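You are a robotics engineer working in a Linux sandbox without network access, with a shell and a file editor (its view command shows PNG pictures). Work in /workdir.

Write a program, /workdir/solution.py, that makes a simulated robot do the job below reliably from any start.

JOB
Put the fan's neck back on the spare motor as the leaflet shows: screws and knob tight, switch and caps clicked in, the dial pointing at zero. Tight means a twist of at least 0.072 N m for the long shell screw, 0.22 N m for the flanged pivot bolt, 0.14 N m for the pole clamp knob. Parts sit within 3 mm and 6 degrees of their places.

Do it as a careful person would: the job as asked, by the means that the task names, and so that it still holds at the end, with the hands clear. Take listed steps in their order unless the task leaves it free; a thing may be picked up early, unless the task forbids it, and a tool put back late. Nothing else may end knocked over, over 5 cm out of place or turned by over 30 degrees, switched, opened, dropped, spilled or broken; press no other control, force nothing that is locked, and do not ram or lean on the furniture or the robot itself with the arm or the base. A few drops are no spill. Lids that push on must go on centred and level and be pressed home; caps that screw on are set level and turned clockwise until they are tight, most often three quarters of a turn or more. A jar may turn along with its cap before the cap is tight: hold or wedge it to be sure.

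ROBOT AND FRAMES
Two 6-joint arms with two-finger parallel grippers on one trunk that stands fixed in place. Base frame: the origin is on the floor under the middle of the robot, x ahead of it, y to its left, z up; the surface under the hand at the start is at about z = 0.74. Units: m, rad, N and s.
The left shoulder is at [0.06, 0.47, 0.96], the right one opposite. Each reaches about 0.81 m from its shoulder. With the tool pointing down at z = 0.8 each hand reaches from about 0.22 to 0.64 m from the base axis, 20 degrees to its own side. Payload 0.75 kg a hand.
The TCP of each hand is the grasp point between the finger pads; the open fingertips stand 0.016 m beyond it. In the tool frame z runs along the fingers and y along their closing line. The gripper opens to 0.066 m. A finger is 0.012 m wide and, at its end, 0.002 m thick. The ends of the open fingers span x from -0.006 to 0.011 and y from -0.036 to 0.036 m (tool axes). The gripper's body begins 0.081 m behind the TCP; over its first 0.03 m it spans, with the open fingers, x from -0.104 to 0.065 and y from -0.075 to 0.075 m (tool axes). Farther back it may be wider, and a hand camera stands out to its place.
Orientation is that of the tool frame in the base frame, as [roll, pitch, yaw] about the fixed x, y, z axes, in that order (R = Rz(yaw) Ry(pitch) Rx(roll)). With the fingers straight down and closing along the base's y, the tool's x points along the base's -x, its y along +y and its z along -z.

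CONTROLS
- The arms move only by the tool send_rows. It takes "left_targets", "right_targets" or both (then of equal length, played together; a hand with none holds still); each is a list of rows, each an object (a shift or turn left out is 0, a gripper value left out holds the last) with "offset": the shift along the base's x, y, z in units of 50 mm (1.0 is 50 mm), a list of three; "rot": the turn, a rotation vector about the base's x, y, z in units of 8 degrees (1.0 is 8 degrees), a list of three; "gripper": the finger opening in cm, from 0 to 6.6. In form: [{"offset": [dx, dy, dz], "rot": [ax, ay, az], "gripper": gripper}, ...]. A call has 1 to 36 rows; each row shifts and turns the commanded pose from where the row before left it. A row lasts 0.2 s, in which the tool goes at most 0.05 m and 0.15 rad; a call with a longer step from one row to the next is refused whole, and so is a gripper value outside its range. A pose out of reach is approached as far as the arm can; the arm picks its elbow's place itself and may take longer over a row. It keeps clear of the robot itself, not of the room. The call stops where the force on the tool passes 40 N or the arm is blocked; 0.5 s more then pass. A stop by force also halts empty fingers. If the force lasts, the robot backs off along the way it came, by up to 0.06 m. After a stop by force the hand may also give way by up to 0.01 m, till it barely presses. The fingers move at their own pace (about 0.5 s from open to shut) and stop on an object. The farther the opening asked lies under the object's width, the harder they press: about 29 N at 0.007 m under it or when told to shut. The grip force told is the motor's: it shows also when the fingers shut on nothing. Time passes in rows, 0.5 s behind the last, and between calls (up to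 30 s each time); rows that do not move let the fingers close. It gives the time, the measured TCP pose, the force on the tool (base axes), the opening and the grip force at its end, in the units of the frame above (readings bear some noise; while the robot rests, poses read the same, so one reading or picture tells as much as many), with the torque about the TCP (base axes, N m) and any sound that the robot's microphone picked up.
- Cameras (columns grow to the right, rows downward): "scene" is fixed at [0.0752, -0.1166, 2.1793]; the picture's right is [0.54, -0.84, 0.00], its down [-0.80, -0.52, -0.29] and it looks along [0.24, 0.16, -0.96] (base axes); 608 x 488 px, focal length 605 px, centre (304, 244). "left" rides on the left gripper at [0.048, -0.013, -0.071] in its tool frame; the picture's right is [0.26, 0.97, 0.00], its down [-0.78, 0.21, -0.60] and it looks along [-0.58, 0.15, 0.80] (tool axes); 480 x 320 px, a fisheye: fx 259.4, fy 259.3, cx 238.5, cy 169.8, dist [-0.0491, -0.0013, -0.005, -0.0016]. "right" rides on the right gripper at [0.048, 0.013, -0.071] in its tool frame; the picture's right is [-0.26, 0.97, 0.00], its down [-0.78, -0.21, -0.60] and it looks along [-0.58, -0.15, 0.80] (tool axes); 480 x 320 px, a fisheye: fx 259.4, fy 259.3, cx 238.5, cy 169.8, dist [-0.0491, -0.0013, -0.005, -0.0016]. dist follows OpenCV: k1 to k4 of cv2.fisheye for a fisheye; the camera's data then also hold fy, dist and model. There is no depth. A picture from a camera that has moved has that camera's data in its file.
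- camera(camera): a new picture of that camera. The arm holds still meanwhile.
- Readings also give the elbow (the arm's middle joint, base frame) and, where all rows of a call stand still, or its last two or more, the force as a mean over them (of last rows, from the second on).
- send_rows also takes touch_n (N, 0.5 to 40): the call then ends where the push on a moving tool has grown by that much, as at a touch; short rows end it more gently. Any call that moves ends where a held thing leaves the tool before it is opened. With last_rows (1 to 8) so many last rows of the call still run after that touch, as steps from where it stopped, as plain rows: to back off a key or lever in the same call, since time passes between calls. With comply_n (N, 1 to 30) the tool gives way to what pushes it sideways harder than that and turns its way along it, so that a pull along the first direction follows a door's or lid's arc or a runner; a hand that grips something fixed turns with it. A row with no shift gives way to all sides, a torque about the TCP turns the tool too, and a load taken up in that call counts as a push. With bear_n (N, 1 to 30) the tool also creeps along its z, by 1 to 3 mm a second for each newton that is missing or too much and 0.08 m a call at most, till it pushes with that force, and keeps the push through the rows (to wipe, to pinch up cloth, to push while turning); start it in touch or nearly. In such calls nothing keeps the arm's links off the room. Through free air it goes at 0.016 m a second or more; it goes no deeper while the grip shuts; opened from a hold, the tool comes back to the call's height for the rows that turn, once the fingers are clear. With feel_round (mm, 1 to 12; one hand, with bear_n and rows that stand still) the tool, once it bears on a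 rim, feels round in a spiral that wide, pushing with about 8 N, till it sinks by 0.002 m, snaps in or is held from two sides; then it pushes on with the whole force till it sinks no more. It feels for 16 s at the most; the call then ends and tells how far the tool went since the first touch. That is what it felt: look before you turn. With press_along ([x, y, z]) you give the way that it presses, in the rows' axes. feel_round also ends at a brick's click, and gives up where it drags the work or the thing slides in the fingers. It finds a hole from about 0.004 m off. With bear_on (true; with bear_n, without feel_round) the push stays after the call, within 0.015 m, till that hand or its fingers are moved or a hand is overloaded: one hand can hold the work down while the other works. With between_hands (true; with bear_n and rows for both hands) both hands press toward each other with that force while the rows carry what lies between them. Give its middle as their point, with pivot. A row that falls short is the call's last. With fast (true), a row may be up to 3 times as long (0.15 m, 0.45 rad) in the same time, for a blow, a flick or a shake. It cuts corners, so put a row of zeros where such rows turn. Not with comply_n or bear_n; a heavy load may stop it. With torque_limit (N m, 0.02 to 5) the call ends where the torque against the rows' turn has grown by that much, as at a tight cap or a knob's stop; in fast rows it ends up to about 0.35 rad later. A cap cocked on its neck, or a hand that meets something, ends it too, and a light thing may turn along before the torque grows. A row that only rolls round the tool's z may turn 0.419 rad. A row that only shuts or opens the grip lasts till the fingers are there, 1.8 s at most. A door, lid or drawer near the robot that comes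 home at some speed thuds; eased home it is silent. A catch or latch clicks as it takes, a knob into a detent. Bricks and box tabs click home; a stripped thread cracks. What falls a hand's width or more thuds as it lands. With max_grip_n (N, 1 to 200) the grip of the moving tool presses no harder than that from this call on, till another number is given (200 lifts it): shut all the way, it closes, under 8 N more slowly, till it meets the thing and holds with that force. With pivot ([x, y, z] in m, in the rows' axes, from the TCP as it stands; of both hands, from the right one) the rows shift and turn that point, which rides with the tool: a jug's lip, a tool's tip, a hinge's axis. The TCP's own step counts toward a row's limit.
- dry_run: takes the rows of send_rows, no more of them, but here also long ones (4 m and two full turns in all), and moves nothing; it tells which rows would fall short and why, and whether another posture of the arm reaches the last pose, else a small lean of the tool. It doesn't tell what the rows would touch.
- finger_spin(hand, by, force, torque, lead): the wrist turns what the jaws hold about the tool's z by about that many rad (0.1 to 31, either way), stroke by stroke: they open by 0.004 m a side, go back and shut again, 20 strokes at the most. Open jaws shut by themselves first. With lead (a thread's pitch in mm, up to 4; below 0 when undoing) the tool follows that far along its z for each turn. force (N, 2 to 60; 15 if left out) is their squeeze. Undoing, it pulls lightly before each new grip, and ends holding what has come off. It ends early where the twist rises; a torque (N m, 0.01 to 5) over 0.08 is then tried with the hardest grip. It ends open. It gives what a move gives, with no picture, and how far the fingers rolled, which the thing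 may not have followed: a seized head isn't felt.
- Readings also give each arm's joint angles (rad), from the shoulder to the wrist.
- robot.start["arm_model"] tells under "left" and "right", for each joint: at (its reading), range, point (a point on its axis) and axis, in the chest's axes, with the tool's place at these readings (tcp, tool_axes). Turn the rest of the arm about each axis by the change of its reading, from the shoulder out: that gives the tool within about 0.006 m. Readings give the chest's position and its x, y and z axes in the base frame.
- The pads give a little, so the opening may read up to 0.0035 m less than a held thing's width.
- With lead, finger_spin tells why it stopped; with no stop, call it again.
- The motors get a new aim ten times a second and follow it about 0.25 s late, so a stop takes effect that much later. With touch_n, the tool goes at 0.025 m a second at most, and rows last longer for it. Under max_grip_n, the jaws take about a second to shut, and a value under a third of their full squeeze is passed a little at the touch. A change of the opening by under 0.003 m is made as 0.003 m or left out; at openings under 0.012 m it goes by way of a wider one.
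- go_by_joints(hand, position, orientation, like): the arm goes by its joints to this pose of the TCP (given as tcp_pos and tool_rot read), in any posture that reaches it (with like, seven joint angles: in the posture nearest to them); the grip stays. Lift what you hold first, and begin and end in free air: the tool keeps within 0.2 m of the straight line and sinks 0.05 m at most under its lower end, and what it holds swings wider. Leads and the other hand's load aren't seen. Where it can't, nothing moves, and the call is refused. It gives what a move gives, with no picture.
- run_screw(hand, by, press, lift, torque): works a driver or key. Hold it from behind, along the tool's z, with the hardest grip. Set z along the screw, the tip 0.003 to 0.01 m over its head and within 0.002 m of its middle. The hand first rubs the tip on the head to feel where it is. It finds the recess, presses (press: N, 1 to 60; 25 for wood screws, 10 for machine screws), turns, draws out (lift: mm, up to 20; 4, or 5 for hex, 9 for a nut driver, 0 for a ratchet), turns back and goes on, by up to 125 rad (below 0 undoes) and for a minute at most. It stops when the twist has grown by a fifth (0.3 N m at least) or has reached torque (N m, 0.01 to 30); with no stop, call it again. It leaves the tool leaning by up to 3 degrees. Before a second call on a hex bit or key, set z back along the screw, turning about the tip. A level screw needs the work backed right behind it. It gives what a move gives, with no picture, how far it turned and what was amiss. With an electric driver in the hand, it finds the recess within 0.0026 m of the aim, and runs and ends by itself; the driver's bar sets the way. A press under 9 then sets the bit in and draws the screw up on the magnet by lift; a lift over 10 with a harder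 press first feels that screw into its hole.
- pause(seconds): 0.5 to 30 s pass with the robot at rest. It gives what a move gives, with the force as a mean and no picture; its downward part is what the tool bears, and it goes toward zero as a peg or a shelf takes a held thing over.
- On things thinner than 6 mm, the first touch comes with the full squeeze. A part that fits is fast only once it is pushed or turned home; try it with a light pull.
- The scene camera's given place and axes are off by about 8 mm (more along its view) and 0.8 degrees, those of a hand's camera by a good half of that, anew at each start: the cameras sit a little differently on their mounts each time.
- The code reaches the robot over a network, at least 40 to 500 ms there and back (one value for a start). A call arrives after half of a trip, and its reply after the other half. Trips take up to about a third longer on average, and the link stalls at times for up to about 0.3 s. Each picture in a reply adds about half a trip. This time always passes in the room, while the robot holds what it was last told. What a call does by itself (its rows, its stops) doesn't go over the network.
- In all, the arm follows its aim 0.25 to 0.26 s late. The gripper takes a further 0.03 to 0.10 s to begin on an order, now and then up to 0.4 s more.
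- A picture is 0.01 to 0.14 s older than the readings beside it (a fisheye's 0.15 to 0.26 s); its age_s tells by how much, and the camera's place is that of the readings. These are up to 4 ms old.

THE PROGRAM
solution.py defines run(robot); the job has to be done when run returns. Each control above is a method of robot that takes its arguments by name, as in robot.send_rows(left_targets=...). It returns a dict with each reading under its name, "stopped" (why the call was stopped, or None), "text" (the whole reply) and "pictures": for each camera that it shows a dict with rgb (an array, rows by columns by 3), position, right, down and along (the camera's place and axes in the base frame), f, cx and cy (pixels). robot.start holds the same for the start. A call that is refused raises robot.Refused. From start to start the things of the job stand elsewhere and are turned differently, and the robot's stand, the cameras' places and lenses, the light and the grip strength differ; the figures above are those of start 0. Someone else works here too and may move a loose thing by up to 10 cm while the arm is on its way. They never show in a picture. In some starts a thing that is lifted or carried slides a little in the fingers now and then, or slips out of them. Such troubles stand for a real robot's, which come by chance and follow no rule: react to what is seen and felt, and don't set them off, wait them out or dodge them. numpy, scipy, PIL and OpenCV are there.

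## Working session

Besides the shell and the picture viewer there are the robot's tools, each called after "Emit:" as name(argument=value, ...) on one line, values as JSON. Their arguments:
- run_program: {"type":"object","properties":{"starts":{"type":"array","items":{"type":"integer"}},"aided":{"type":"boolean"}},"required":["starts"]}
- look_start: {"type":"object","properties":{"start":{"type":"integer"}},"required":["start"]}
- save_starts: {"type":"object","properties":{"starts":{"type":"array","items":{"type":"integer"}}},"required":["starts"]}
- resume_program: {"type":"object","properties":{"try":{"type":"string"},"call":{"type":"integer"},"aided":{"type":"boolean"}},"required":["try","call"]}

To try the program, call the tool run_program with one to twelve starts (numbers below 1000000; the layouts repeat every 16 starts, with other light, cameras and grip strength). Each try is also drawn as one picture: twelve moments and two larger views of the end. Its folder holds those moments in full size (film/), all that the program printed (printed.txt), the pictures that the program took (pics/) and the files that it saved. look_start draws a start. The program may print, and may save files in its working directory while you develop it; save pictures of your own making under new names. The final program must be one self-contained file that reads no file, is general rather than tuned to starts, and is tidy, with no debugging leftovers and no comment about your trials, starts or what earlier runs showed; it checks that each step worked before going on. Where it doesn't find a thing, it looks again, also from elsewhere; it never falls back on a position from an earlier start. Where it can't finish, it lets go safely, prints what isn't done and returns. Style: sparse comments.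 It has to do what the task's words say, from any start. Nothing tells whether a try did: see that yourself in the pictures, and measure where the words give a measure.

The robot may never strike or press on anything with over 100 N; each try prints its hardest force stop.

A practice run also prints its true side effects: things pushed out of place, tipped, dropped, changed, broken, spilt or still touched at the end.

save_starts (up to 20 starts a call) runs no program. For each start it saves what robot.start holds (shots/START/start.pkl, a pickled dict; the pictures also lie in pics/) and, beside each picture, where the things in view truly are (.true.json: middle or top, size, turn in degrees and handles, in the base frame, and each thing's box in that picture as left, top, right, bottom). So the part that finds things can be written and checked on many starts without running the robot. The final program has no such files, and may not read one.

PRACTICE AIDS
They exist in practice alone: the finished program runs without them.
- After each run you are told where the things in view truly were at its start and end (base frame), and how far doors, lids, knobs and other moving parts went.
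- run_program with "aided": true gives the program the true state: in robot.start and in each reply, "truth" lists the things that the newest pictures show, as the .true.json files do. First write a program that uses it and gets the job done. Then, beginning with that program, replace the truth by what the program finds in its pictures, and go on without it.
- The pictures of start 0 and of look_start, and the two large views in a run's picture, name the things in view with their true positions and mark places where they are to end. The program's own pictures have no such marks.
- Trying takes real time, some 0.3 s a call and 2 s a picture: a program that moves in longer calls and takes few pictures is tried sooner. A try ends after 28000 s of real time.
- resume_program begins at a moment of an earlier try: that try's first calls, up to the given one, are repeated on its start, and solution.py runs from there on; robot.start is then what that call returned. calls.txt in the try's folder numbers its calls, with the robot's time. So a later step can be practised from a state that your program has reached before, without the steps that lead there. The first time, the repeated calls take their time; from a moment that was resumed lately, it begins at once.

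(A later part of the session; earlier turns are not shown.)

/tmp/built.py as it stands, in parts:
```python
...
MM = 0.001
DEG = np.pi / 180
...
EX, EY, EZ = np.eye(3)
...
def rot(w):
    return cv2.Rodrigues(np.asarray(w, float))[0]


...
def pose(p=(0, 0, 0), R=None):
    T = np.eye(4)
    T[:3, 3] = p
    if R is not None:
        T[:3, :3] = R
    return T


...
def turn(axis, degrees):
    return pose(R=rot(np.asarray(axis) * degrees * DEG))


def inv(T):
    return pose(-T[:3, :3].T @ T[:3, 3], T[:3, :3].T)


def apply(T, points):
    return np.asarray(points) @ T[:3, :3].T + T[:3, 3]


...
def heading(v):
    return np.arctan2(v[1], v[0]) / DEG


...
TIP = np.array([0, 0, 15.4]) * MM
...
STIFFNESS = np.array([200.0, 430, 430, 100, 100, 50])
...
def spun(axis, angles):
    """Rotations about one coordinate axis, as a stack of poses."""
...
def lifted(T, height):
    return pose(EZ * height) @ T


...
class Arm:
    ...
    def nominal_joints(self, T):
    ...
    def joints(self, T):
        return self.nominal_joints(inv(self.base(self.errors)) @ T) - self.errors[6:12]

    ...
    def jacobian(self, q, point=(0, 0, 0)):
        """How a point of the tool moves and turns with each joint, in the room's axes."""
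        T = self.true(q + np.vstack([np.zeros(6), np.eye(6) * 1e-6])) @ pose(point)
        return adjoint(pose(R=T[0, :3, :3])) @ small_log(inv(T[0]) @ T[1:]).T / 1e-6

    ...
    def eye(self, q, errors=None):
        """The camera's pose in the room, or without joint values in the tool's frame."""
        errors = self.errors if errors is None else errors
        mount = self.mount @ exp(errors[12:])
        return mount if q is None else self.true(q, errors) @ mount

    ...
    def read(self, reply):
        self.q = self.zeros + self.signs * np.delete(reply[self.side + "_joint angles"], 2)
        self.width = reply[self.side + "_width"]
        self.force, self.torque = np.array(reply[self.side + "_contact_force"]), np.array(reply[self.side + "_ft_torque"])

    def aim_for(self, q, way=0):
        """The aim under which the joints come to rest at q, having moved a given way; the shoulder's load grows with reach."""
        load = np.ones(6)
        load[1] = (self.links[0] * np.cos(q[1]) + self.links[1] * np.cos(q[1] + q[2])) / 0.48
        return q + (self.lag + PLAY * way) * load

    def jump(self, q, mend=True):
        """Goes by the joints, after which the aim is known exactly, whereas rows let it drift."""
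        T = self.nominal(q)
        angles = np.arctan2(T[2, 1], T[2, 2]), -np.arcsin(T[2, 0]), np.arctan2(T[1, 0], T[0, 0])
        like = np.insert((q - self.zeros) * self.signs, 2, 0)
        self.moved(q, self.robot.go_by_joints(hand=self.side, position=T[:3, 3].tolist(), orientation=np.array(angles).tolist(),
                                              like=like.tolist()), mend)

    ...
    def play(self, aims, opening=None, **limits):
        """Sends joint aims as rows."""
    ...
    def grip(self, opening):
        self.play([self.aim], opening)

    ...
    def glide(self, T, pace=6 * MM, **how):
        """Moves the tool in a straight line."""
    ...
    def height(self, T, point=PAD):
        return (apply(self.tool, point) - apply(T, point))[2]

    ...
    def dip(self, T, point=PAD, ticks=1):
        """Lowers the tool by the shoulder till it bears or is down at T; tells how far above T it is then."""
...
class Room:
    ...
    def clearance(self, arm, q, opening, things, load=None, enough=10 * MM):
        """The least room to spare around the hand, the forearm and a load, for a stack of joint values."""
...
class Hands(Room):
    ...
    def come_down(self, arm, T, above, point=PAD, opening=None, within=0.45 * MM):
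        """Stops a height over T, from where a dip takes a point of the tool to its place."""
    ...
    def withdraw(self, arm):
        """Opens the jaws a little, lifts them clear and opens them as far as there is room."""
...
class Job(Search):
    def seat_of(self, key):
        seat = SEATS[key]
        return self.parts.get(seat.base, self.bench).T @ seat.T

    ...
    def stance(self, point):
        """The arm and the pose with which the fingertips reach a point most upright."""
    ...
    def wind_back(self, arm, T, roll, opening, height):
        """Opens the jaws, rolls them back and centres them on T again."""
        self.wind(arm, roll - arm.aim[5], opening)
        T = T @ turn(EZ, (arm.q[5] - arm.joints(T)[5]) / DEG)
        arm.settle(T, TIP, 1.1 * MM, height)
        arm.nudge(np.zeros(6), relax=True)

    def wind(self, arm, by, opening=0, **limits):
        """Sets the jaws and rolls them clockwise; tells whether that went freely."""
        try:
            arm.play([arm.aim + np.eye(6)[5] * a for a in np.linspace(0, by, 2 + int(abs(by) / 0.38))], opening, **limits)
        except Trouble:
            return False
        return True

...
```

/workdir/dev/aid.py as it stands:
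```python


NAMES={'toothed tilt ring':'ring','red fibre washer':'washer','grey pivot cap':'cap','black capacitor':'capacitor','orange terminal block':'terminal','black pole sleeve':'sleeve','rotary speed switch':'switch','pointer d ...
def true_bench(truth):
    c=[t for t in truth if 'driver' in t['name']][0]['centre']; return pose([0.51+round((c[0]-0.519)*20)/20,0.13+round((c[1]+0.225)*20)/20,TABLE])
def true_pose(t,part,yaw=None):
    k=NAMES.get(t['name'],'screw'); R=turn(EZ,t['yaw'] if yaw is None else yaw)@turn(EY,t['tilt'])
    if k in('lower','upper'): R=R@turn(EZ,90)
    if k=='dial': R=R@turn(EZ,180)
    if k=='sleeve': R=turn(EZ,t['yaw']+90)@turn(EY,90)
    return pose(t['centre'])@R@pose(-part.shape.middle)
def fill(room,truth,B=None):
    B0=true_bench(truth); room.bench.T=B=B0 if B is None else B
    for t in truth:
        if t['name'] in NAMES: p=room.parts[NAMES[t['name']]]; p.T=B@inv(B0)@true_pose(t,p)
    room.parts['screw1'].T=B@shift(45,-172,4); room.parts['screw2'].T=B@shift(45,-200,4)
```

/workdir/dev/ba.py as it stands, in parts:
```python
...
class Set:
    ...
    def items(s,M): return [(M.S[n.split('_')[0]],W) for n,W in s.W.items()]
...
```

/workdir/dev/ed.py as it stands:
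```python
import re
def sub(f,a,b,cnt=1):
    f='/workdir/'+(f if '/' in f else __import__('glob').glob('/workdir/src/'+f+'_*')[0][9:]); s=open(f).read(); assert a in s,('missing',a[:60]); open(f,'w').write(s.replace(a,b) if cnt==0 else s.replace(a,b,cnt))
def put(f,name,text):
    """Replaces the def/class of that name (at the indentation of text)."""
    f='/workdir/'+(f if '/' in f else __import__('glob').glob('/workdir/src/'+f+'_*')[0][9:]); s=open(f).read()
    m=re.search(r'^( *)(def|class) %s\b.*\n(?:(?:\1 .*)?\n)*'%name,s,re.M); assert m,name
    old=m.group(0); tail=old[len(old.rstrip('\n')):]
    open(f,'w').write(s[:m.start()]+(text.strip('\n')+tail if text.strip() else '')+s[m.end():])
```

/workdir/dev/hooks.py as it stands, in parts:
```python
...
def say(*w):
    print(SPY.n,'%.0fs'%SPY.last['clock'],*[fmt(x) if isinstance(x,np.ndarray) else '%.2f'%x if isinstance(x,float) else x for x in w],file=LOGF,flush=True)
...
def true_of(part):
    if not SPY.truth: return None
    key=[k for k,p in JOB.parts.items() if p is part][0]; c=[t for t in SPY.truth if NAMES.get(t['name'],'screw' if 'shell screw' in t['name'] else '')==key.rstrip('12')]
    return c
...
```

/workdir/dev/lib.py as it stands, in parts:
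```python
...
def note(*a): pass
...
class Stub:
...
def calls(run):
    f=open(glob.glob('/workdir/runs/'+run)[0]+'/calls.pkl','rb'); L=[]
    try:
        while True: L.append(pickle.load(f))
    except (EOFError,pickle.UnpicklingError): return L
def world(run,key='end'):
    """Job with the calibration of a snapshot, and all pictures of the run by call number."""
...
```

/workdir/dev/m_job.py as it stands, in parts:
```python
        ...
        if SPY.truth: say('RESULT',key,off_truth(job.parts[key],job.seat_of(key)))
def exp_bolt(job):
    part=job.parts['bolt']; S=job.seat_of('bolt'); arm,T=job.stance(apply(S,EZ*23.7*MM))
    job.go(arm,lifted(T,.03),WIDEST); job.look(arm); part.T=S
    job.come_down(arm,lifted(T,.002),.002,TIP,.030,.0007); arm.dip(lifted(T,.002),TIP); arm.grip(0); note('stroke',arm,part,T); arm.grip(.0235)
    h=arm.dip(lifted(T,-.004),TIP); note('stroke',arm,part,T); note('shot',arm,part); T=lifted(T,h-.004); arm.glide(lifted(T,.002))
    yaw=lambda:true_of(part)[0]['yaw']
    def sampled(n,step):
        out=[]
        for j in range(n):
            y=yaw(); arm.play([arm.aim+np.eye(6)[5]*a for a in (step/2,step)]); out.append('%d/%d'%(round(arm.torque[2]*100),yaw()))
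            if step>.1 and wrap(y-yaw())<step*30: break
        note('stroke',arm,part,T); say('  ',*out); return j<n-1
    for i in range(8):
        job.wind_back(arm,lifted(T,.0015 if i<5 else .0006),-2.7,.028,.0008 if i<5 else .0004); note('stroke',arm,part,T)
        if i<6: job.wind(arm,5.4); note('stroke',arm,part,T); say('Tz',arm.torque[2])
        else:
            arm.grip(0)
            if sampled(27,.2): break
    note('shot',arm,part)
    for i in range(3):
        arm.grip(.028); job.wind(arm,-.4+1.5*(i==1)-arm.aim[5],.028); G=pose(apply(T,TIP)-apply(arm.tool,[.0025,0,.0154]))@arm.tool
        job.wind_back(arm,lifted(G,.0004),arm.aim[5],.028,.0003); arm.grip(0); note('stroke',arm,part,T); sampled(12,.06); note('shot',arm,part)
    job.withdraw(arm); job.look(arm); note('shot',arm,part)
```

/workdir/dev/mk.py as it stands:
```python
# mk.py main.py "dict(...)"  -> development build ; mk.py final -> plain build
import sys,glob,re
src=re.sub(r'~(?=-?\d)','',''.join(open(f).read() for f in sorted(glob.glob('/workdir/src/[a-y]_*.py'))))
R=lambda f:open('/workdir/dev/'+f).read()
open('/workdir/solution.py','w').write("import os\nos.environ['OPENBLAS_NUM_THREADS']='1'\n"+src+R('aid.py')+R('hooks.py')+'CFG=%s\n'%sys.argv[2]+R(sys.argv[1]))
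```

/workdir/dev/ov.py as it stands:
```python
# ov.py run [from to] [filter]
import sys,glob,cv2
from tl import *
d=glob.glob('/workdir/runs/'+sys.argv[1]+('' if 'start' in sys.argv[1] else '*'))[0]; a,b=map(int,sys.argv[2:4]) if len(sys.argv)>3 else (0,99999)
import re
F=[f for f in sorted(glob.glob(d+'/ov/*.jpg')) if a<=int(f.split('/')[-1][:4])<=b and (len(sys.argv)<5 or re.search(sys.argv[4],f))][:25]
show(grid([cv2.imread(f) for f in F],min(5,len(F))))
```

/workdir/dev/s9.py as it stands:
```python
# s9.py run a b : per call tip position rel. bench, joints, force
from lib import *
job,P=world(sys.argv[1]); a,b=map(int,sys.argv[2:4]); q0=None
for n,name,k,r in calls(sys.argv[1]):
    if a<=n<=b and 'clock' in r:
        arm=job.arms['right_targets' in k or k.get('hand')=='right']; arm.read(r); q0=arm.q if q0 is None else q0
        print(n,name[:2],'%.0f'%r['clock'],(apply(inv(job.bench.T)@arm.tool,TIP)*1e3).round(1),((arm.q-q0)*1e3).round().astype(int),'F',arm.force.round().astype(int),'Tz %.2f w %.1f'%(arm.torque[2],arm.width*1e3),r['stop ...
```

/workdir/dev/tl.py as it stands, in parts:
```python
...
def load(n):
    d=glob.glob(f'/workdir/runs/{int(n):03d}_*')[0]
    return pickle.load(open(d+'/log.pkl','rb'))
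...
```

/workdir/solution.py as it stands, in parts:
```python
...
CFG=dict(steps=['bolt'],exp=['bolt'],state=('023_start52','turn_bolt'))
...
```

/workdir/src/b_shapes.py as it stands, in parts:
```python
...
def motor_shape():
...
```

Emit:
resume_program(try="023_start52", call=230, aided=true)

```text
start 52: the program ran to its end; ended at 446 s after 67 calls; force stops 1, the hardest at 40 N; side effects: none; picture: runs/025_start52/film.png
truly, at the start (base frame, m): toothed tilt ring middle [0.348, -0.101, 0.744], turned -146.0 degrees; lower neck shell middle [0.429, 0.473, 0.757], turned 18.0 degrees; black capacitor middle [0.301, 0.246, 0.755], turned -19.0 degrees; orange terminal block middle [0.466, -0.066, 0.752], turned -158.0 degrees; black pole sleeve middle [0.284, 0.352, 0.756], turned -16.0 degrees; upper neck shell middle [0.46, 0.652, 0.758], turned 91.0 degrees; red fibre washer middle [0.329, -0.028, 0.742], turned -75.0 degrees; rotary speed switch middle [0.482, 0.164, 0.754], turned -4.0 degrees; flanged pivot bolt middle [0.313, 0.07, 0.747], turned -145.0 degrees; grey pivot cap middle [0.411, 0.038, 0.747], turned 62.0 degrees; pointer dial middle [0.399, 0.107, 0.751], turned -79.0 degrees; rubber cord bush middle [0.532, 0.242, 0.749], turned -175.0 degrees; pole clamp knob middle [0.507, 0.113, 0.753], turned -10.0 degrees; yellow cross screwdriver middle [0.519, -0.025, 0.848], turned 83.0 degrees
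truly, at the end (base frame, m): toothed tilt ring middle [0.511, 0.33, 0.802], turned -75.0 degrees; lower neck shell middle [0.429, 0.329, 0.803], turned -89.0 degrees; black capacitor middle [0.301, 0.246, 0.755], turned -19.0 degrees; orange terminal block middle [0.466, -0.066, 0.752], turned -158.0 degrees; black pole sleeve middle [0.284, 0.352, 0.756], turned -16.0 degrees; upper neck shell middle [0.46, 0.652, 0.758], turned 91.0 degrees; red fibre washer middle [0.51, 0.331, 0.818], turned -62.0 degrees; rotary speed switch middle [0.482, 0.164, 0.754], turned -4.0 degrees; flanged pivot bolt middle [0.51, 0.33, 0.811], turned -15.0 degrees; grey pivot cap middle [0.411, 0.038, 0.747], turned 62.0 degrees; pointer dial middle [0.399, 0.107, 0.751], turned -79.0 degrees; rubber cord bush middle [0.532, 0.242, 0.749], turned -175.0 degrees; pole clamp knob middle [0.507, 0.113, 0.753], turned -10.0 degrees; black guard pin middle [0.392, -0.61, 0.876], turned -90.0 degrees; new propeller middle [0.368, -0.416, 0.757], turned -40.0 degrees; cracked propeller middle [0.459, -0.729, 0.874], turned -70.0 degrees
FAILED bolt the left arm was stopped
```

```bash
cd /workdir/dev; grep -v "^   s" ../runs/025_start52/log.txt | cut -c1-260; python ov.py 025_start52 0 9999 shot; cat /tmp/t3.txt
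```

```text
230 335s STEP bolt real 0 cpu 1
230 335s STEP turn_bolt real 0 cpu 1
235 343s settled -0.2,-0.4,2.8 rot 0.0,-0.2,0.0 F 3.6,-1.0,5.0 w 30.0 z 100.2
248 356s stroke q5 -2.70 w 28.4 Fz -2 -0.2,-0.0,1.5 [0.51, 0.33, 0.817] 13.00
249 360s stroke q5 2.69 w 19.4 Fz 0 0.3,-0.0,1.5 [0.51, 0.33, 0.816] 65.00
249 360s Tz -0.03
250 364s TEXT stopped in row 16 (left hand): the arm was blocked (hand on something outside); the commanded pose is now the measured one
261 373s stroke q5 -2.48 w 28.3 Fz -0 -0.7,-0.7,1.0 [0.51, 0.33, 0.816] 63.00
262 377s stroke q5 2.91 w 19.1 Fz 0 0.5,0.3,2.0 [0.51, 0.33, 0.815] 115.00
262 377s Tz -0.02
265 383s stroke q5 -2.81 w 28.1 Fz -3 -0.5,-0.8,1.9 [0.51, 0.33, 0.815] 115.00
266 387s stroke q5 2.58 w 19.4 Fz 0 0.9,0.6,2.5 [0.51, 0.33, 0.814] 177.00
266 387s Tz 0.16
270 393s stroke q5 -2.81 w 28.1 Fz -1 0.8,-1.0,2.2 [0.51, 0.33, 0.814] 177.00
271 397s stroke q5 2.58 w 18.9 Fz -0 1.5,0.5,1.7 [0.51, 0.33, 0.813] -130.00
271 397s Tz 0.07
274 402s stroke q5 -2.81 w 27.9 Fz -1 0.9,-0.8,2.2 [0.51, 0.33, 0.813] -130.00
275 406s stroke q5 2.57 w 9.1 Fz 3 -0.2,0.5,4.5 [0.51, 0.33, 0.812] -58.00
275 406s Tz 0.03
278 412s stroke q5 -2.82 w 28.1 Fz -3 -0.2,-1.0,0.6 [0.51, 0.33, 0.812] -59.00
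279 421s stroke q5 2.58 w 8.4 Fz -0 4.4,0.4,4.2 [0.51, 0.33, 0.811] -12.00
279 421s Tz 0.04
283 427s stroke q5 -2.83 w 28.4 Fz -1 0.2,-1.2,0.5 [0.51, 0.33, 0.811] -12.00
285 429s stroke q5 -2.64 w 0.0 Fz 2 0.6,-5.3,6.6 [0.51, 0.33, 0.811] -17.00
285 429s    6/-17
292 440s stroke q5 -0.40 w 21.5 Fz -1 1.6,-1.5,0.7 [0.51, 0.33, 0.811] -13.00
293 441s TEXT stopped in row 2 (left hand): the force on the tool passed its limit at 40 N (the readings are from after the stop); the commanded pose is now the measured one
294 442s FAILED bolt the left arm was stopped
297 446s RESULT bolt est-true 0.0,0.0,-0.0 tilt 0/0 yaw -2/-15.0
297 446s STEP end real 97 cpu 1
```

```bash
cd /workdir/dev; export OMP_NUM_THREADS=1 OPENBLAS_NUM_THREADS=1; python - <<'E'
from lib import *
for run in ('024_start52','025_start52'):
    S=pickle.load(open(f'/workdir/runs/{run}/state_end.pkl','rb'))
    for t in S['truth']:
        if 'bolt' in t['name'] or 'washer' in t['name']: print({k:v for k,v in t.items() if k!='box'})
E
python s9.py 025_start52 249 253; python s9.py 025_start52 283 285; cat /tmp/t3.txt; ps aux | grep -c t3.py
```

```text
{'name': 'red fibre washer', 'centre': [0.509, 0.331, 0.818], 'size': [0.027, 0.027, 0.004], 'yaw': -48.0, 'tilt': 0, 'foot_top_z': [0.816, 0.82]}
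{'name': 'flanged pivot bolt', 'centre': [0.51, 0.33, 0.811], 'size': [0.021, 0.021, 0.03], 'yaw': 35.0, 'tilt': 0, 'foot_top_z': [0.796, 0.825]}
{'name': 'red fibre washer', 'centre': [0.51, 0.331, 0.818], 'size': [0.027, 0.027, 0.004], 'yaw': -62.0, 'tilt': 0, 'foot_top_z': [0.816, 0.82]}
{'name': 'flanged pivot bolt', 'centre': [0.51, 0.33, 0.811], 'size': [0.021, 0.021, 0.03], 'yaw': -15.0, 'tilt': 0, 'foot_top_z': [0.797, 0.826]}
249 se 360 [ 0.3 -0.  81.4] [0 0 0 0 0 0] F [ 5 -3  0] Tz -0.03 w 19.4 
250 se 364 [-1.  -4.7 81.1] [  -24     0     2    34    -4 -5091] F [0 1 1] Tz -0.19 w 27.8 stopped in row 16 (left hand): the arm was blocked (hand on something outside); the commanded pose is now the measured one
251 go 365 [-1.2 -5.1 81.1] [  -24     0     2    32    -4 -5079] F [ 1 -1 -1] Tz -0.20 w 28.0 
252 go 366 [-1.3 -5.  81.3] [  -35     0     2    60    -2 -5126] F [ 5 -4 -1] Tz -0.01 w 28.3 
253 go 366 [-0.8 -2.9 81.5] [  -38     0     2    79     0 -5154] F [ 0 -1 -2] Tz -0.01 w 28.2 
283 go 427 [ 0.2 -1.2 80.4] [0 0 0 0 0 0] F [-2  2 -1] Tz -0.02 w 28.4 
284 se 428 [ 1.2 -6.6 86.1] [ -9 -12   0  -2  -5  -5] F [ 2 -1  3] Tz 0.10 w 0.0 
285 se 429 [ 0.8 -5.3 86.5] [ -7 -12  -2  -2   2 190] F [-7  2  2] Tz 0.06 w 0.0 
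1
```

```bash
cd /workdir/dev; export OMP_NUM_THREADS=1 OPENBLAS_NUM_THREADS=1; grep -A16 "^def motor_shape" ../src/b_shapes.py | cut -c1-200 | head -14; grep -A12 "^def finger_shape" ../src/b_shapes.py | cut -c1-200; cat /tmp/t3.txt; python - <<'E'
from lib import *
job,P=world('023_start52'); 
arm,T=job.stance(apply(job.seat_of('bolt'),EZ*24.2*MM)); q=np.tile(arm.joints(T),(15,1)); q[:,5]=np.linspace(-2.8,2.8,15)
print(inv(job.bench.T)@job.leaflet.T[:,3],heading(job.leaflet.T[:3,0]))
for name,th in (('motor',[(motor_shape(),job.bench.T)]),('leaflet',[(job.leaflet.shape,job.leaflet.T)])):
  for w in (.02,.028): print(name,w,(job.clearance(arm,q,w,th,enough=.03)*1e3).round())
E
```

```text
def motor_shape():
    under, lug_top, mount, axis = 48.5, 57.7, 26.4, shift(115, 0, 75.5) @ turn(EX, 90)
    section = [(a * x, b * z) for a in (1, -1) for b in (1, -1) for x, z in ((1, 0.38), (0.82, 0.82), (0.38, 1))]
    return Shape([
        tube(18.8, under, lug_top),
        box((10.0, mount), 28.0, (under, lug_top), False),
        tube(7.3, lug_top, 79.2, 3.2),
        box((mount, 51.5), (-33.2, 28.8), (47.9, 102.2)),
        Hull([(115 + r * x, y, 75.5 + r * z) for x, z in section for y, r in ((-63, 66), (58, 60), (82, 44))], False),
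        tube(20, 60, 82, place=axis, drawn=False),
        tube(3, 60, 142, place=axis, drawn=False),
        box((170, 205), (15, 55), (55, 95), False),
    ])

def finger_shape(side, grow=0.0):
    """One finger in the tool's frame, with the jaws shut."""
    near, far, near_z, far_z, thick = 8.6, -3.4, 15.4, 15.3, 1.8
    tip_y, root_near, root_far, root_in, root_out, root_side = -0.2, 19.7, -9.0, 5.2, 26.0, 20.0
    blade = [(near, tip_y, near_z), (far, tip_y, far_z), (near, tip_y + thick, near_z), (far, tip_y + thick, far_z),
             (root_near, root_in, -41), (root_far, root_in, -41), (root_side, root_out, -41), (root_far, root_out, -41)]
    knuckle = [(x, y, z) for y in (4.5, 24.5) for x, z in ((-7, -41), (21, -40.5), (27, -45), (30, -53), (27, -66), (-11, -66))]
    solids = []
    for corners in (np.array(blade), np.array(knuckle)):
        corners = np.vstack([corners + np.array(c) * grow for c in itertools.product((-1, 1), repeat=3)]) if grow else corners
        solids.append(Hull(corners * [1, side, 1], drawn=not solids and not grow))
    return Shape(solids)
[0.27 0.37 0.   1.  ] -8.121184482440738
motor 0.02 [1. 1. 1. 2. 3. 3. 3. 3. 3. 2. 2. 1. 1. 2. 3.]
motor 0.028 [ 1. -2.  0.  1.  1.  7.  7.  7.  3.  1.  1. -1. -1.  1.  7.]
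leaflet 0.02 [30. 30. 30. 30. 30. 30. 30. 30. 30. 30. 30. 30. 30. 30. 30.]
leaflet 0.028 [30. 30. 30. 30. 30. 30. 30. 30. 30. 30. 30. 30. 30. 30. 30.]
```

```bash
cd /workdir/runs/025_start52; ls film; cd /workdir/dev; python - <<'E'
from tl import *
import glob,cv2
F=sorted(glob.glob('/workdir/runs/025_start52/film/*'))
ims=[cv2.imread(f) for f in F]; print([i.shape for i in ims])
E
```

```text
00_335s.png
01_354s.png
02_354s.png
03_373s.png
04_373s.png
05_393s.png
06_393s.png
07_421s.png
08_421s.png
09_443s.png
10_443s.png
11_446s.png
[(400, 640, 3), (400, 640, 3), (400, 640, 3), (400, 640, 3), (400, 640, 3), (400, 640, 3), (400, 640, 3), (400, 640, 3), (400, 640, 3), (400, 640, 3), (400, 640, 3), (400, 640, 3)]
```

```bash
cd /workdir/dev; python - <<'E'
from ed import *
put('dev/m_job.py','exp_bolt','''
def exp_bolt(job):
    part=job.parts['bolt']; S=job.seat_of('bolt'); arm,T=job.stance(apply(S,EZ*23.7*MM)); part.T=S
    arm.jump(arm.aim_for(arm.q)); arm.grip(.017); arm.glide(lifted(arm.tool,.01))
    yaw=lambda:true_of(part)[0]['yaw']
    def sampled(n,step):
        out=[]
        try:
            for j in range(n):
                arm.play([arm.aim+np.eye(6)[5]*a for a in (step/2,step)]); out.append('%d/%d/%.1f'%(round(arm.torque[2]*100),yaw(),arm.width*1e3))
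        finally: note('stroke',arm,part,T); say('  ',*out)
    for x,grips,force in CFG['modes']:
        try:
            say('MODE',x,grips,force)
            job.wind(arm,-.3-arm.aim[5],.017); G=T@turn(EZ,-17)@pose([-x*MM,0,0])
            job.come_down(arm,G,.004,TIP,.0245,.0005); arm.dip(lifted(G,-.003),TIP); note('stroke',arm,part,G); note('shot',arm,part)
            if force: arm.play([arm.aim - arm.jacobian(arm.q, TIP)[2] * force / STIFFNESS])
            for g in grips:
                arm.play([arm.aim],0,max_grip_n=g) if g>0 else arm.play([arm.aim],-g*MM,max_grip_n=200)
                say('g',g,'w %.1f'%(arm.width*1e3),SPY.last[arm.side+'_finger_force'],arm.force,arm.height(G,TIP)*1e3)
            note('shot',arm,part)
            if arm.width>.017: sampled(10,.06); sampled(5,-.1)
        except Trouble as e: say('TROUBLE',e)
        arm.grip(.026); arm.glide(lifted(arm.tool,.01))
    job.withdraw(arm)
''')
E
python mk.py m_job.py "dict(steps=['bolt'],exp=['bolt'],state=('024_start52','end'),modes=[(2.5,(4,10,200),0),(0,(4,10,200),0),(2.5,(-21,-18,-15,-12),8),(2.5,(200,),8),(5,(4,10,200),8)])"
```

```text
(no output)
```

Emit:
resume_program(try="024_start52", call=338, aided=true)

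```text
start 52: the program ran to its end; ended at 648 s after 170 calls; force stops 1, the hardest at 40 N; side effects: none; picture: runs/026_start52/film.png
truly, at the start (base frame, m): toothed tilt ring middle [0.348, -0.101, 0.744], turned -146.0 degrees; lower neck shell middle [0.429, 0.473, 0.757], turned 18.0 degrees; black capacitor middle [0.301, 0.246, 0.755], turned -19.0 degrees; orange terminal block middle [0.466, -0.066, 0.752], turned -158.0 degrees; black pole sleeve middle [0.284, 0.352, 0.756], turned -16.0 degrees; upper neck shell middle [0.46, 0.652, 0.758], turned 91.0 degrees; red fibre washer middle [0.329, -0.028, 0.742], turned -75.0 degrees; rotary speed switch middle [0.482, 0.164, 0.754], turned -4.0 degrees; flanged pivot bolt middle [0.313, 0.07, 0.747], turned -145.0 degrees; grey pivot cap middle [0.411, 0.038, 0.747], turned 62.0 degrees; pointer dial middle [0.399, 0.107, 0.751], turned -79.0 degrees; rubber cord bush middle [0.532, 0.242, 0.749], turned -175.0 degrees; pole clamp knob middle [0.507, 0.113, 0.753], turned -10.0 degrees; yellow cross screwdriver middle [0.519, -0.025, 0.848], turned 83.0 degrees
truly, at the end (base frame, m): toothed tilt ring middle [0.511, 0.33, 0.802], turned -75.0 degrees; lower neck shell middle [0.429, 0.329, 0.803], turned -89.0 degrees; black capacitor middle [0.301, 0.246, 0.755], turned -19.0 degrees; orange terminal block middle [0.466, -0.066, 0.752], turned -158.0 degrees; black pole sleeve middle [0.284, 0.352, 0.756], turned -16.0 degrees; upper neck shell middle [0.46, 0.652, 0.758], turned 91.0 degrees; red fibre washer middle [0.509, 0.331, 0.818], turned -47.0 degrees; rotary speed switch middle [0.482, 0.164, 0.754], turned -4.0 degrees; long shell screw middle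 [0.555, 0.158, 0.766], turned -90.0 degrees; long shell screw middle [0.555, 0.13, 0.766], turned -90.0 degrees; flanged pivot bolt middle [0.51, 0.33, 0.811], turned 51.0 degrees; grey pivot cap middle [0.411, 0.038, 0.747], turned 62.0 degrees; pointer dial middle [0.399, 0.107, 0.751], turned -79.0 degrees; rubber cord bush middle [0.532, 0.242, 0.749], turned -175.0 degrees; pole clamp knob middle [0.507, 0.113, 0.753], turned -10.0 degrees; black guard pin middle [0.392, -0.61, 0.876], turned -90.0 degrees
```

```bash
cd /workdir/dev; sed 's/   s [^;]*;//g' ../runs/026_start52/log.txt | grep -v settled | cut -c1-200; python ov.py 026_start52 0 9999 shot; cat /tmp/t3.txt
```

```text
363 474s STEP bolt real 143 cpu 1
363 474s STEP turn_bolt real 143 cpu 1
366 477s MODE 2.50 (4, 10, 200) 0
374 486s stroke q5 -0.28 w 24.1 Fz 9 1.0,-0.0,-0.1 [0.51, 0.33, 0.811] 50.00
376 488s g 4 w 20.3 3.00 -5.5,2.1,8.5 -0.10
377 490s g 10 w 20.0 8.20 -4.8,2.3,9.6 -0.10
378 490s g 200 w 19.5 29.40 -4.6,2.8,9.8 -0.10
389 500s stroke q5 0.31 w 19.5 Fz 7 3.8,-2.5,0.0 [0.51, 0.33, 0.811] 50.00
389 500s    16/50/19.5 18/50/19.5 26/50/19.5 15/50/19.5 6/50/19.6 3/50/19.5 3/50/19.5 9/50/19.5 16/50/19.5 12/50/19.5
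394 506s stroke q5 -0.18 w 19.5 Fz 13 3.9,-0.3,-0.5 [0.51, 0.33, 0.811] 50.00
394 506s    3/50/19.5 1/50/19.5 -5/50/19.5 14/50/19.5 11/50/19.5
396 508s MODE 0 (4, 10, 200) 0
406 517s stroke q5 -0.28 w 24.5 Fz 10 -0.2,-0.4,0.4 [0.51, 0.33, 0.811] 50.00
408 522s g 4 w 21.6 3.70 -1.8,0.8,9.8 0.43
409 524s g 10 w 20.0 8.60 -2.1,0.7,9.9 -0.52
410 525s g 200 w 19.5 30.70 -8.0,3.1,9.5 -0.52
421 535s stroke q5 0.30 w 19.5 Fz 8 0.9,-0.3,-0.5 [0.51, 0.33, 0.811] 50.00
421 535s    18/50/19.5 20/50/19.4 23/50/19.5 23/50/19.5 -1/50/19.5 13/50/19.5 11/50/19.5 12/50/19.5 12/50/19.5 28/50/19.5
426 540s stroke q5 -0.18 w 19.5 Fz 9 1.5,0.3,-0.0 [0.51, 0.33, 0.811] 50.00
426 540s    -13/50/19.5 -4/50/19.5 4/50/19.5 9/50/19.5 9/50/19.5
428 542s MODE 2.50 (-21, -18, -15, -12) 8
439 552s stroke q5 -0.29 w 24.5 Fz 8 0.7,-0.2,-0.5 [0.51, 0.33, 0.811] 50.00
442 554s g -21 w 22.6 3.40 -4.2,2.0,14.0 -0.51
443 559s g -18 w 22.1 11.60 -3.5,1.2,15.2 0.02
444 564s g -15 w 19.5 31.10 -7.7,3.6,11.7 -0.16
445 565s g -12 w 19.5 30.70 -6.9,3.6,13.6 -0.16
456 575s stroke q5 0.29 w 19.4 Fz 13 4.7,-2.7,-0.0 [0.51, 0.33, 0.811] 50.00
456 575s    24/51/19.5 12/51/19.4 24/50/19.5 32/50/19.5 14/50/19.5 13/50/19.5 16/50/19.5 17/50/19.4 22/50/19.5 26/50/19.4
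461 580s stroke q5 -0.18 w 19.5 Fz 15 5.2,-0.5,-0.6 [0.51, 0.33, 0.811] 50.00
461 580s    3/50/19.5 -7/50/19.5 -9/50/19.5 0/50/19.5 4/50/19.5
463 582s MODE 2.50 (200,) 8
474 591s stroke q5 -0.28 w 24.3 Fz 10 1.3,-0.4,0.5 [0.51, 0.33, 0.811] 50.00
477 593s g 200 w 19.5 31.70 -6.4,3.0,12.0 -0.05
488 604s stroke q5 0.30 w 19.2 Fz 13 5.4,-3.5,-0.1 [0.51, 0.33, 0.811] 51.00
488 604s    13/51/19.4 21/51/19.5 22/51/19.2 30/51/19.2 17/51/19.3 20/51/19.2 11/51/19.5 16/51/19.4 21/51/19.5 23/51/19.2
493 608s stroke q5 -0.18 w 19.5 Fz 15 4.3,-0.7,0.0 [0.51, 0.33, 0.811] 51.00
493 608s    12/51/19.5 1/51/19.5 1/51/19.5 8/51/19.5 8/51/19.5
495 610s MODE 5 (4, 10, 200) 8
507 621s stroke q5 -0.29 w 24.4 Fz 8 0.4,0.6,0.4 [0.51, 0.33, 0.811] 51.00
510 624s g 4 w 20.2 3.40 -3.1,2.4,12.0 -0.04
511 625s g 10 w 20.0 8.30 -4.1,1.2,11.3 -0.04
512 626s g 200 w 19.5 29.70 -2.6,1.7,12.4 -0.04
523 637s stroke q5 0.29 w 19.5 Fz 10 5.4,-3.6,0.3 [0.51, 0.33, 0.811] 51.00
523 637s    14/51/19.5 13/51/19.5 21/51/19.2 6/51/19.3 19/51/19.5 11/51/19.5 11/51/19.5 11/51/19.5 20/51/19.5 20/51/19.5
528 642s stroke q5 -0.18 w 19.5 Fz 15 3.8,-0.9,-0.0 [0.51, 0.33, 0.811] 51.00
528 642s    7/51/19.5 2/51/19.5 1/51/19.5 6/51/19.5 3/51/19.5
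533 648s RESULT bolt est-true 0.0,0.0,-0.0 tilt 0/0 yaw -2/51.0
533 648s STEP end real 680 cpu 2
```

View /workdir/v/a.png

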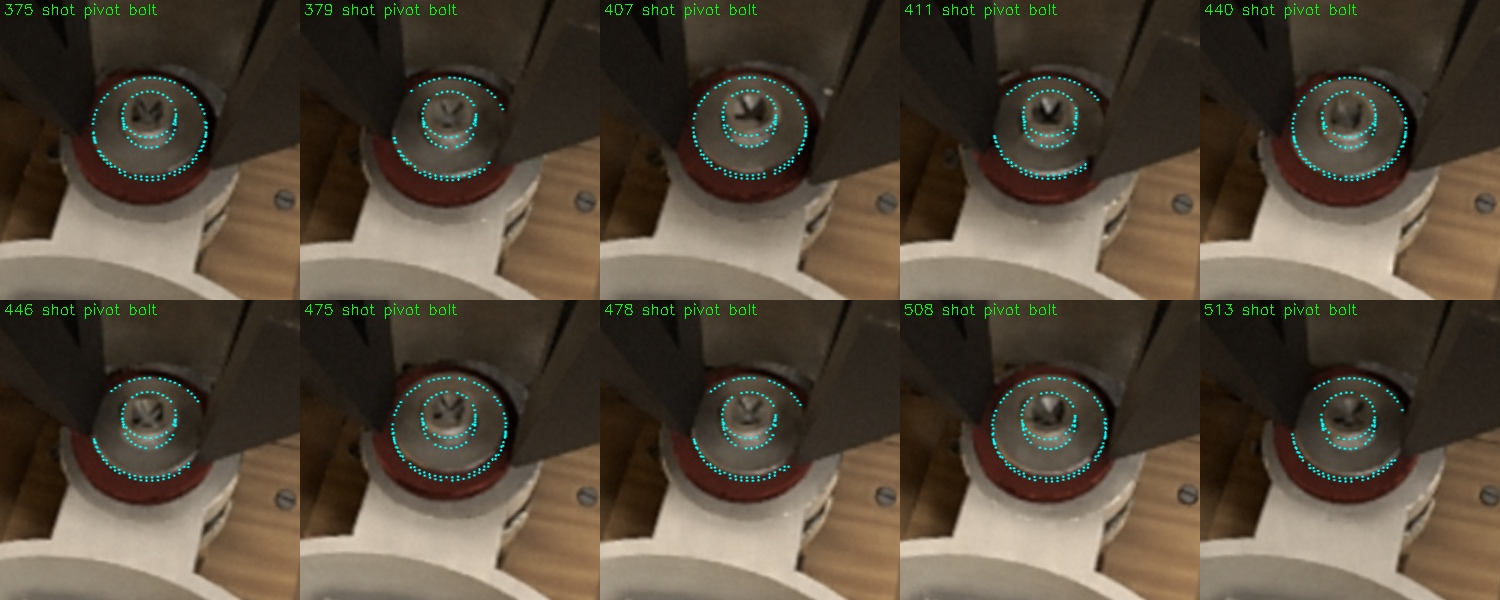

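```bash
cd /workdir/dev; export OMP_NUM_THREADS=1 OPENBLAS_NUM_THREADS=1; python s9.py 024_start52 351 360 | cut -c1-110; python - <<'E'
from lib import *
for run,a,b in (('024_start52',338,363),):
  for n,name,k,r in calls(run):
    if a<=n<=b and name=='camera': print(n,[(t['yaw'],t['foot_top_z']) for t in r['truth'] if 'bolt' in t['name']])
E
ps aux | grep t3.py | head -3; cat /tmp/t3.txt
```

```text
351 go 486 [ 3.3 -0.2 85. ] [0 0 0 0 0 0] F [ 7 -2 -1] Tz -0.01 w 28.1 
352 se 487 [ 2.2  0.1 85. ] [0 0 0 0 5 0] F [0 0 1] Tz -0.02 w 9.2 
353 se 488 [ 2.3  0.3 85. ] [ 2  0  0 -4  5 59] F [-1  1  1] Tz -0.06 w 9.2 
354 se 489 [ 1.9  0.4 85. ] [  2   0   0  -4   7 110] F [ 0  0 -1] Tz 0.04 w 9.1 
355 se 490 [ 2.  -0.1 85.9] [  2  -2   0  -7   7 164] F [ 6 -3  1] Tz 0.20 w 9.0 
356 se 491 [ 1.7 -0.1 85.4] [  2  -2   2  -7   5 216] F [ 0  0 -1] Tz 0.21 w 9.0 
357 se 492 [ 1.7 -0.1 85.4] [  2  -2   2  -7   5 274] F [-4  2 -2] Tz 0.20 w 8.9 
358 se 493 [ 1.8  0.3 85.4] [  2  -2   2  -5   5 326] F [4 0 2] Tz 0.31 w 8.9 
359 se 494 [ 1.7  0.8 85.8] [  3  -3   2  -5   7 419] F [-2  1 -1] Tz 0.00 w 0.0 stopped in row 2 (left hand):
360 go 495 [ 1.6  0.9 86.4] [  3  -3   0  -5  11 419] F [-3  2 -1] Tz 0.03 w 0.0 
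339 [(50.0, [0.796, 0.825])]
agent     7861  0.0  0.0   4320  2672 ?        S    00:14   0:00 grep t3.py
```

```bash
cd /workdir/dev; export OMP_NUM_THREADS=1 OPENBLAS_NUM_THREADS=1; cat > s11.py <<'E'
# s11.py run a b : wrist roll lag (mrad) and Tz per call
from lib import *
L=calls(sys.argv[1]); S=pickle.load(open(glob.glob('/workdir/runs/'+sys.argv[1])[0]+'/state_end.pkl','rb')); job=Job(Stub(S['start'])); a,b=map(int,sys.argv[2:4]); T={}; out=[]
for n,name,k,r in L[1:]:
    if 'clock' not in r: continue
    arm=job.arms['right_targets' in k or k.get('hand')=='right']; arm.read(r); s=arm.side
    if name=='go_by_joints': o=k['orientation']; T[s]=pose(k['position'])@spun(2,o[2])@spun(1,o[1])@spun(0,o[0])
    elif s in T and name=='send_rows':
        for row in k[s+'_targets']: T[s]=pose(T[s][:3,3]+np.array(row['offset'])*.05, rot(np.array(row['rot'])*8*DEG)@T[s][:3,:3])
    if a<=n<=b and s in T and r[s+'_finger_force']>20: out.append('%d:%.0f/%.0f'%(n,(arm.nominal_joints(T[s])[5]-arm.q[5])*1e3,arm.torque[2]*100) if not out or out[-1]=='\n' else '%.0f/%.0f'%((arm.nominal_joints(T[s])[5]-arm.q[5])*1e3,arm.torque[2]*100))
    elif out and out[-1]!='\n': out.append('\n')
print(*out)
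E
python s11.py 026_start52 0 9999; python s11.py 024_start52 313 360; python s11.py 016* 0 9999 | cut -c1-400 | tail -6
```

```text
364:-2/9 
 378:-0/8 10/16 10/18 25/26 8/15 5/6 1/3 3/3 13/9 17/16 14/12 -8/3 -19/1 -19/-5 -2/14 -4/11 
 410:-9/-9 10/18 15/20 17/23 19/23 -3/-1 7/13 4/11 6/12 10/12 22/28 -9/-13 -20/-4 -11/4 -1/9 -5/9 
 444:-4/8 -4/8 9/24 15/12 19/24 22/32 7/14 2/13 1/16 14/17 16/22 20/26 -8/3 -21/-7 -14/-9 -8/0 -12/4 
 477:-4/1 9/13 15/21 8/22 12/30 11/17 3/20 4/11 13/16 19/21 16/23 2/12 -20/1 -18/1 -7/8 -5/8 
 512:3/11 6/14 8/13 12/21 6/6 9/19 -0/11 -2/11 12/11 15/20 17/20 -6/7 -19/2 -18/1 -9/6 -6/3 

314:1/-3 4/-5 9/9 10/2 11/4 8/8 9/8 12/4 8/-3 7/4 10/4 11/6 14/5 13/5 10/10 8/8 14/6 8/6 9/-2 12/5 11/4 12/6 15/11 16/6 14/10 
 352:1/-2 2/-6 11/4 17/20 25/21 27/20 35/31 2/0 1/3 

559:-4/2 9/0 6/6 2/-5 6/6 4/3 -0/-3 6/4 -4/-1 7/5 2/-1 4/5 7/5 -1/5 6/5 5/7 6/6 -2/3 -4/-2 2/-4 -1/-4 7/6 6/-1 6/5 5/4 -0/5 8/6 9/8 4/-2 8/0 9/2 9/11 3/4 9/12 4/2 6/5 7/4 13/4 18/13 12/12 13/11 6/5 16/7 9/7 12/6 9/8 
 607:-2/-2 13/11 10/11 9/5 16/12 11/18 17/16 9/12 17/14 10/16 11/7 17/14 14/11 11/7 8/9 10/11 6/10 10/9 9/8 7/9 8/10 10/13 13/5 13/12 12/7 11/12 8/3 10/10 9/4 8/9 3/4 9/10 5/-1 3/10 11/7 10/9 12/11 11/10 12/9 9/9 13/9 12/15 9/13 13/13 12/12 12/12 
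 655:-1/-2 9/9 6/3 6/3 7/4 7/5 10/7 9/13 7/4 8/5 9/7 18/15 19/19 16/10 20/12 12/4 10/6 13/15 8/11 5/7 8/5 6/-1 5/3 8/3 6/6 5/3 9/2 12/5 9/8 11/8 6/6 5/7 13/10 10/7 -2/2 4/3 6/6 5/8 4/3 13/11 10/7 15/12 17/14 17/17 13/9 15/16 
 703:-1/0 -12/-15 -14/-3 -15/-6 -10/-7 -9/-7 -15/-10 -14/-11 -11/-12 -8/-12 -14/-7 -18/-13 -15/-13 -12/-11 -7/-2 -18/-11 -8/-8 -5/-3 -16/-13 -10/-9 -7/-14 -8/0 -12/-10 -5/-5 -10/-8 -5/-9 -7/-6 -18/-15 -15/-16 -16/-14 -10/-14 -10/-12 -16/-13 -11/-8 -17/-19 -7/-8 -4/-8 -5/-8 -7/-5 -6/-3 -3/-1 -2/-1 1/-1 -5/-6 -7/-9 -6/-6 -1/3 -4/-2 -4/-7 -3/3 -0/5 -3/-7 4/1 3/-2 4/0 2/-2 8/6 -3/-6 2/1 3/-2 11/-2 -3/
```

```bash
cd /workdir/dev; python - <<'E'
from ed import *
put('dev/m_job.py','exp_bolt','''
def exp_bolt(job):
    part=job.parts['bolt']; S=job.seat_of('bolt'); arm,T=job.stance(apply(S,EZ*23.7*MM)); part.T=S
    arm.jump(arm.aim_for(arm.q)); arm.grip(.017); arm.glide(lifted(arm.tool,.006))
    yaw=lambda:true_of(part)[0]['yaw']
    for height,x,moves in CFG['modes']:
        out=[]
        try:
            job.wind(arm,-.3-arm.aim[5],.017); G=T@turn(EZ,-17)@pose([-x*MM,0,0])
            if height: job.wind_back(arm,lifted(G,height*MM),-.3,.017,.0004)
            else: job.come_down(arm,G,.004,TIP,.0245,.0005); arm.dip(lifted(G,-.003),TIP)
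            arm.grip(0); say('MODE',height,x,'w %.1f'%(arm.width*1e3),arm.height(T,TIP)*1e3,yaw())
            for n,step,rows in moves:
                out.append('|%g'%step)
                for j in range(n):
                    arm.play([arm.aim+np.eye(6)[5]*step*(a+1)/rows for a in range(rows)]); out.append('%d/%d'%(round((arm.aim-arm.q)[5]*1e3),yaw()))
        except Trouble as e: say('TROUBLE',e)
        say('  ',*out,'w %.1f'%(arm.width*1e3),(apply(arm.tool,TIP)-apply(T,TIP))*1e3)
        arm.grip(.024 if not height else .017); arm.glide(lifted(arm.tool,.003))
    job.withdraw(arm)
''')
E
python mk.py m_job.py "dict(steps=['bolt'],exp=['bolt'],state=('024_start52','end'),modes=[(2.7,1.5,[(8,-.03,1),(1,-.4,1)]),(2.7,1.5,[(1,.1,1),(16,.04,1)]),(0,1.5,[(2,.4,1)]),(0,1.5,[(1,.8,2)]),(2.7,1.5,[(2,.4,1)]),(2.7,1.5,[(1,.8,2)]),(4.9,2.5,[(8,.06,2)]),(2.7,1.5,[(8,-.03,1),(1,-.4,1)])])"
```

```text
(no output)
```

Emit:
resume_program(try="024_start52", call=338, aided=true)

```text
start 52: the program ran to its end; ended at 601 s after 137 calls; force stops 0; side effects: none; picture: runs/027_start52/film.png
truly, at the start (base frame, m): toothed tilt ring middle [0.348, -0.101, 0.744], turned -146.0 degrees; lower neck shell middle [0.429, 0.473, 0.757], turned 18.0 degrees; black capacitor middle [0.301, 0.246, 0.755], turned -19.0 degrees; orange terminal block middle [0.466, -0.066, 0.752], turned -158.0 degrees; black pole sleeve middle [0.284, 0.352, 0.756], turned -16.0 degrees; upper neck shell middle [0.46, 0.652, 0.758], turned 91.0 degrees; red fibre washer middle [0.329, -0.028, 0.742], turned -75.0 degrees; rotary speed switch middle [0.482, 0.164, 0.754], turned -4.0 degrees; flanged pivot bolt middle [0.313, 0.07, 0.747], turned -145.0 degrees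; grey pivot cap middle [0.411, 0.038, 0.747], turned 62.0 degrees; pointer dial middle [0.399, 0.107, 0.751], turned -79.0 degrees; rubber cord bush middle [0.532, 0.242, 0.749], turned -175.0 degrees; pole clamp knob middle [0.507, 0.113, 0.753], turned -10.0 degrees; yellow cross screwdriver middle [0.519, -0.025, 0.848], turned 83.0 degrees
truly, at the end (base frame, m): toothed tilt ring middle [0.511, 0.33, 0.802], turned -75.0 degrees; lower neck shell middle [0.429, 0.329, 0.803], turned -89.0 degrees; black capacitor middle [0.301, 0.246, 0.755], turned -19.0 degrees; orange terminal block middle [0.466, -0.066, 0.752], turned -158.0 degrees; black pole sleeve middle [0.284, 0.352, 0.756], turned -16.0 degrees; upper neck shell middle [0.46, 0.652, 0.758], turned 91.0 degrees; red fibre washer middle [0.509, 0.331, 0.818], turned -47.0 degrees; rotary speed switch middle [0.482, 0.164, 0.754], turned -4.0 degrees; flanged pivot bolt middle [0.51, 0.33, 0.811], turned 54.0 degrees; grey pivot cap middle [0.411, 0.038, 0.747], turned 62.0 degrees; pointer dial middle [0.399, 0.107, 0.751], turned -79.0 degrees; rubber cord bush middle [0.532, 0.242, 0.749], turned -175.0 degrees; pole clamp knob middle [0.507, 0.113, 0.753], turned -10.0 degrees; black guard pin middle [0.392, -0.61, 0.876], turned -90.0 degrees; new propeller middle [0.368, -0.416, 0.757], turned -40.0 degrees; cracked propeller middle [0.459, -0.729, 0.874], turned -70.0 degrees
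```

```bash
cd /workdir/dev; sed 's/   s [^;]*;//g' ../runs/027_start52/log.txt | grep -v settled | cut -c1-220
```

```text
363 474s STEP bolt real 2 cpu 1
363 474s STEP turn_bolt real 2 cpu 1
376 488s MODE 2.70 1.50 w 9.1 2.77 50.00
385 495s    |-0.03 -10/51 -7/53 -11/55 -4/57 -1/59 -10/60 0/62 -13/63 |-0.4 -4/87 w 9.2 2.0,1.3,2.7
394 504s MODE 2.70 1.50 w 9.5 4.00 87.00
411 518s    |0.1 11/82 |0.04 2/79 9/77 10/75 9/73 7/70 7/68 8/66 6/64 8/61 8/59 6/57 9/55 16/53 14/52 12/51 14/50 w 9.5 1.7,-1.0,3.3
427 532s MODE 0 1.50 w 19.5 0.01 50.00
429 533s    |0.4 13/50 3/50 w 19.4 1.9,-1.6,-0.4
439 543s MODE 0 1.50 w 19.5 -0.10 50.00
440 544s    |0.8 8/50 w 19.4 2.2,-1.7,-0.1
449 553s MODE 2.70 1.50 w 9.1 4.26 50.00
451 554s    |0.4 16/45 17/43 w 9.6 1.4,-1.3,3.7
459 562s MODE 2.70 1.50 w 9.3 2.50 43.00
460 563s    |0.8 18/42 w 9.5 1.0,-0.2,2.5
469 572s MODE 4.90 2.50 w 0.0 5.93 42.00
477 580s    |0.06 11/42 5/42 5/42 4/42 5/42 7/42 5/42 9/42 w 0.0 3.0,-1.0,5.9
486 588s MODE 2.70 1.50 w 9.4 2.69 42.00
495 595s    |-0.03 -9/42 -11/42 -13/42 -8/42 -10/42 -2/42 2/42 1/42 |-0.4 -13/54 w 9.1 1.5,0.8,2.7
500 600s RESULT bolt est-true 0.0,0.0,-0.0 tilt 0/0 yaw -2/54.0
500 600s STEP end real 190 cpu 1
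```

```bash
cd /workdir/dev; python - <<'E'
from ed import *
put('dev/m_job.py','exp_bolt','''
def exp_bolt(job):
    part=job.parts['bolt']; S=job.seat_of('bolt'); arm,T=job.stance(apply(S,EZ*23.7*MM)); part.T=S
    arm.jump(arm.aim_for(arm.q)); arm.grip(.017); arm.glide(lifted(arm.tool,.006))
    yaw=lambda:true_of(part)[0]['yaw']
    for height,x,squeeze,moves in CFG['modes']:
        out=[]
        try:
            job.wind(arm,-.8-arm.aim[5],.017); G=T@turn(EZ,-46)@pose([-x*MM,0,0])
            job.wind_back(arm,lifted(G,height*MM),-.8,.017,.0003)
            arm.play([arm.aim],0,max_grip_n=squeeze); out+=['MODE',height,x,'w %.1f'%(arm.width*1e3),arm.height(T,TIP)*1e3,yaw()]
            for n,step,rows in moves*int(arm.width>.005):
                out.append('|%g'%step)
                for j in range(n):
                    arm.play([arm.aim+np.eye(6)[5]*step*(a+1)/rows for a in range(rows)]); out.append('%d/%d'%(round((arm.aim-arm.q)[5]*1e3),yaw()) if squeeze>30 else '%.0f'%(arm.width*1e4))
        except Trouble as e: out.append('STOP')
        say('  ',*out,'w %.1f'%(arm.width*1e3),(apply(arm.tool,TIP)-apply(T,TIP))*1e3,yaw())
        arm.grip(.017)
    job.withdraw(arm)
''')
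E
python mk.py m_job.py "dict(steps=['bolt'],exp=['bolt'],state=('024_start52','end'),modes=[(2.7,0,200,[(3,.6,2)]),(2.7,0,3,[(28,.07,1)])]+[(h,x,200,[(6,.3,4)]) for x in (0,2.5) for h in (4.2,4.6,4.9,5.1,5.3)]+[(2.2,x,200,[(4,.3,4)]) for x in (-2,5,7)])"
```

```text
(no output)
```

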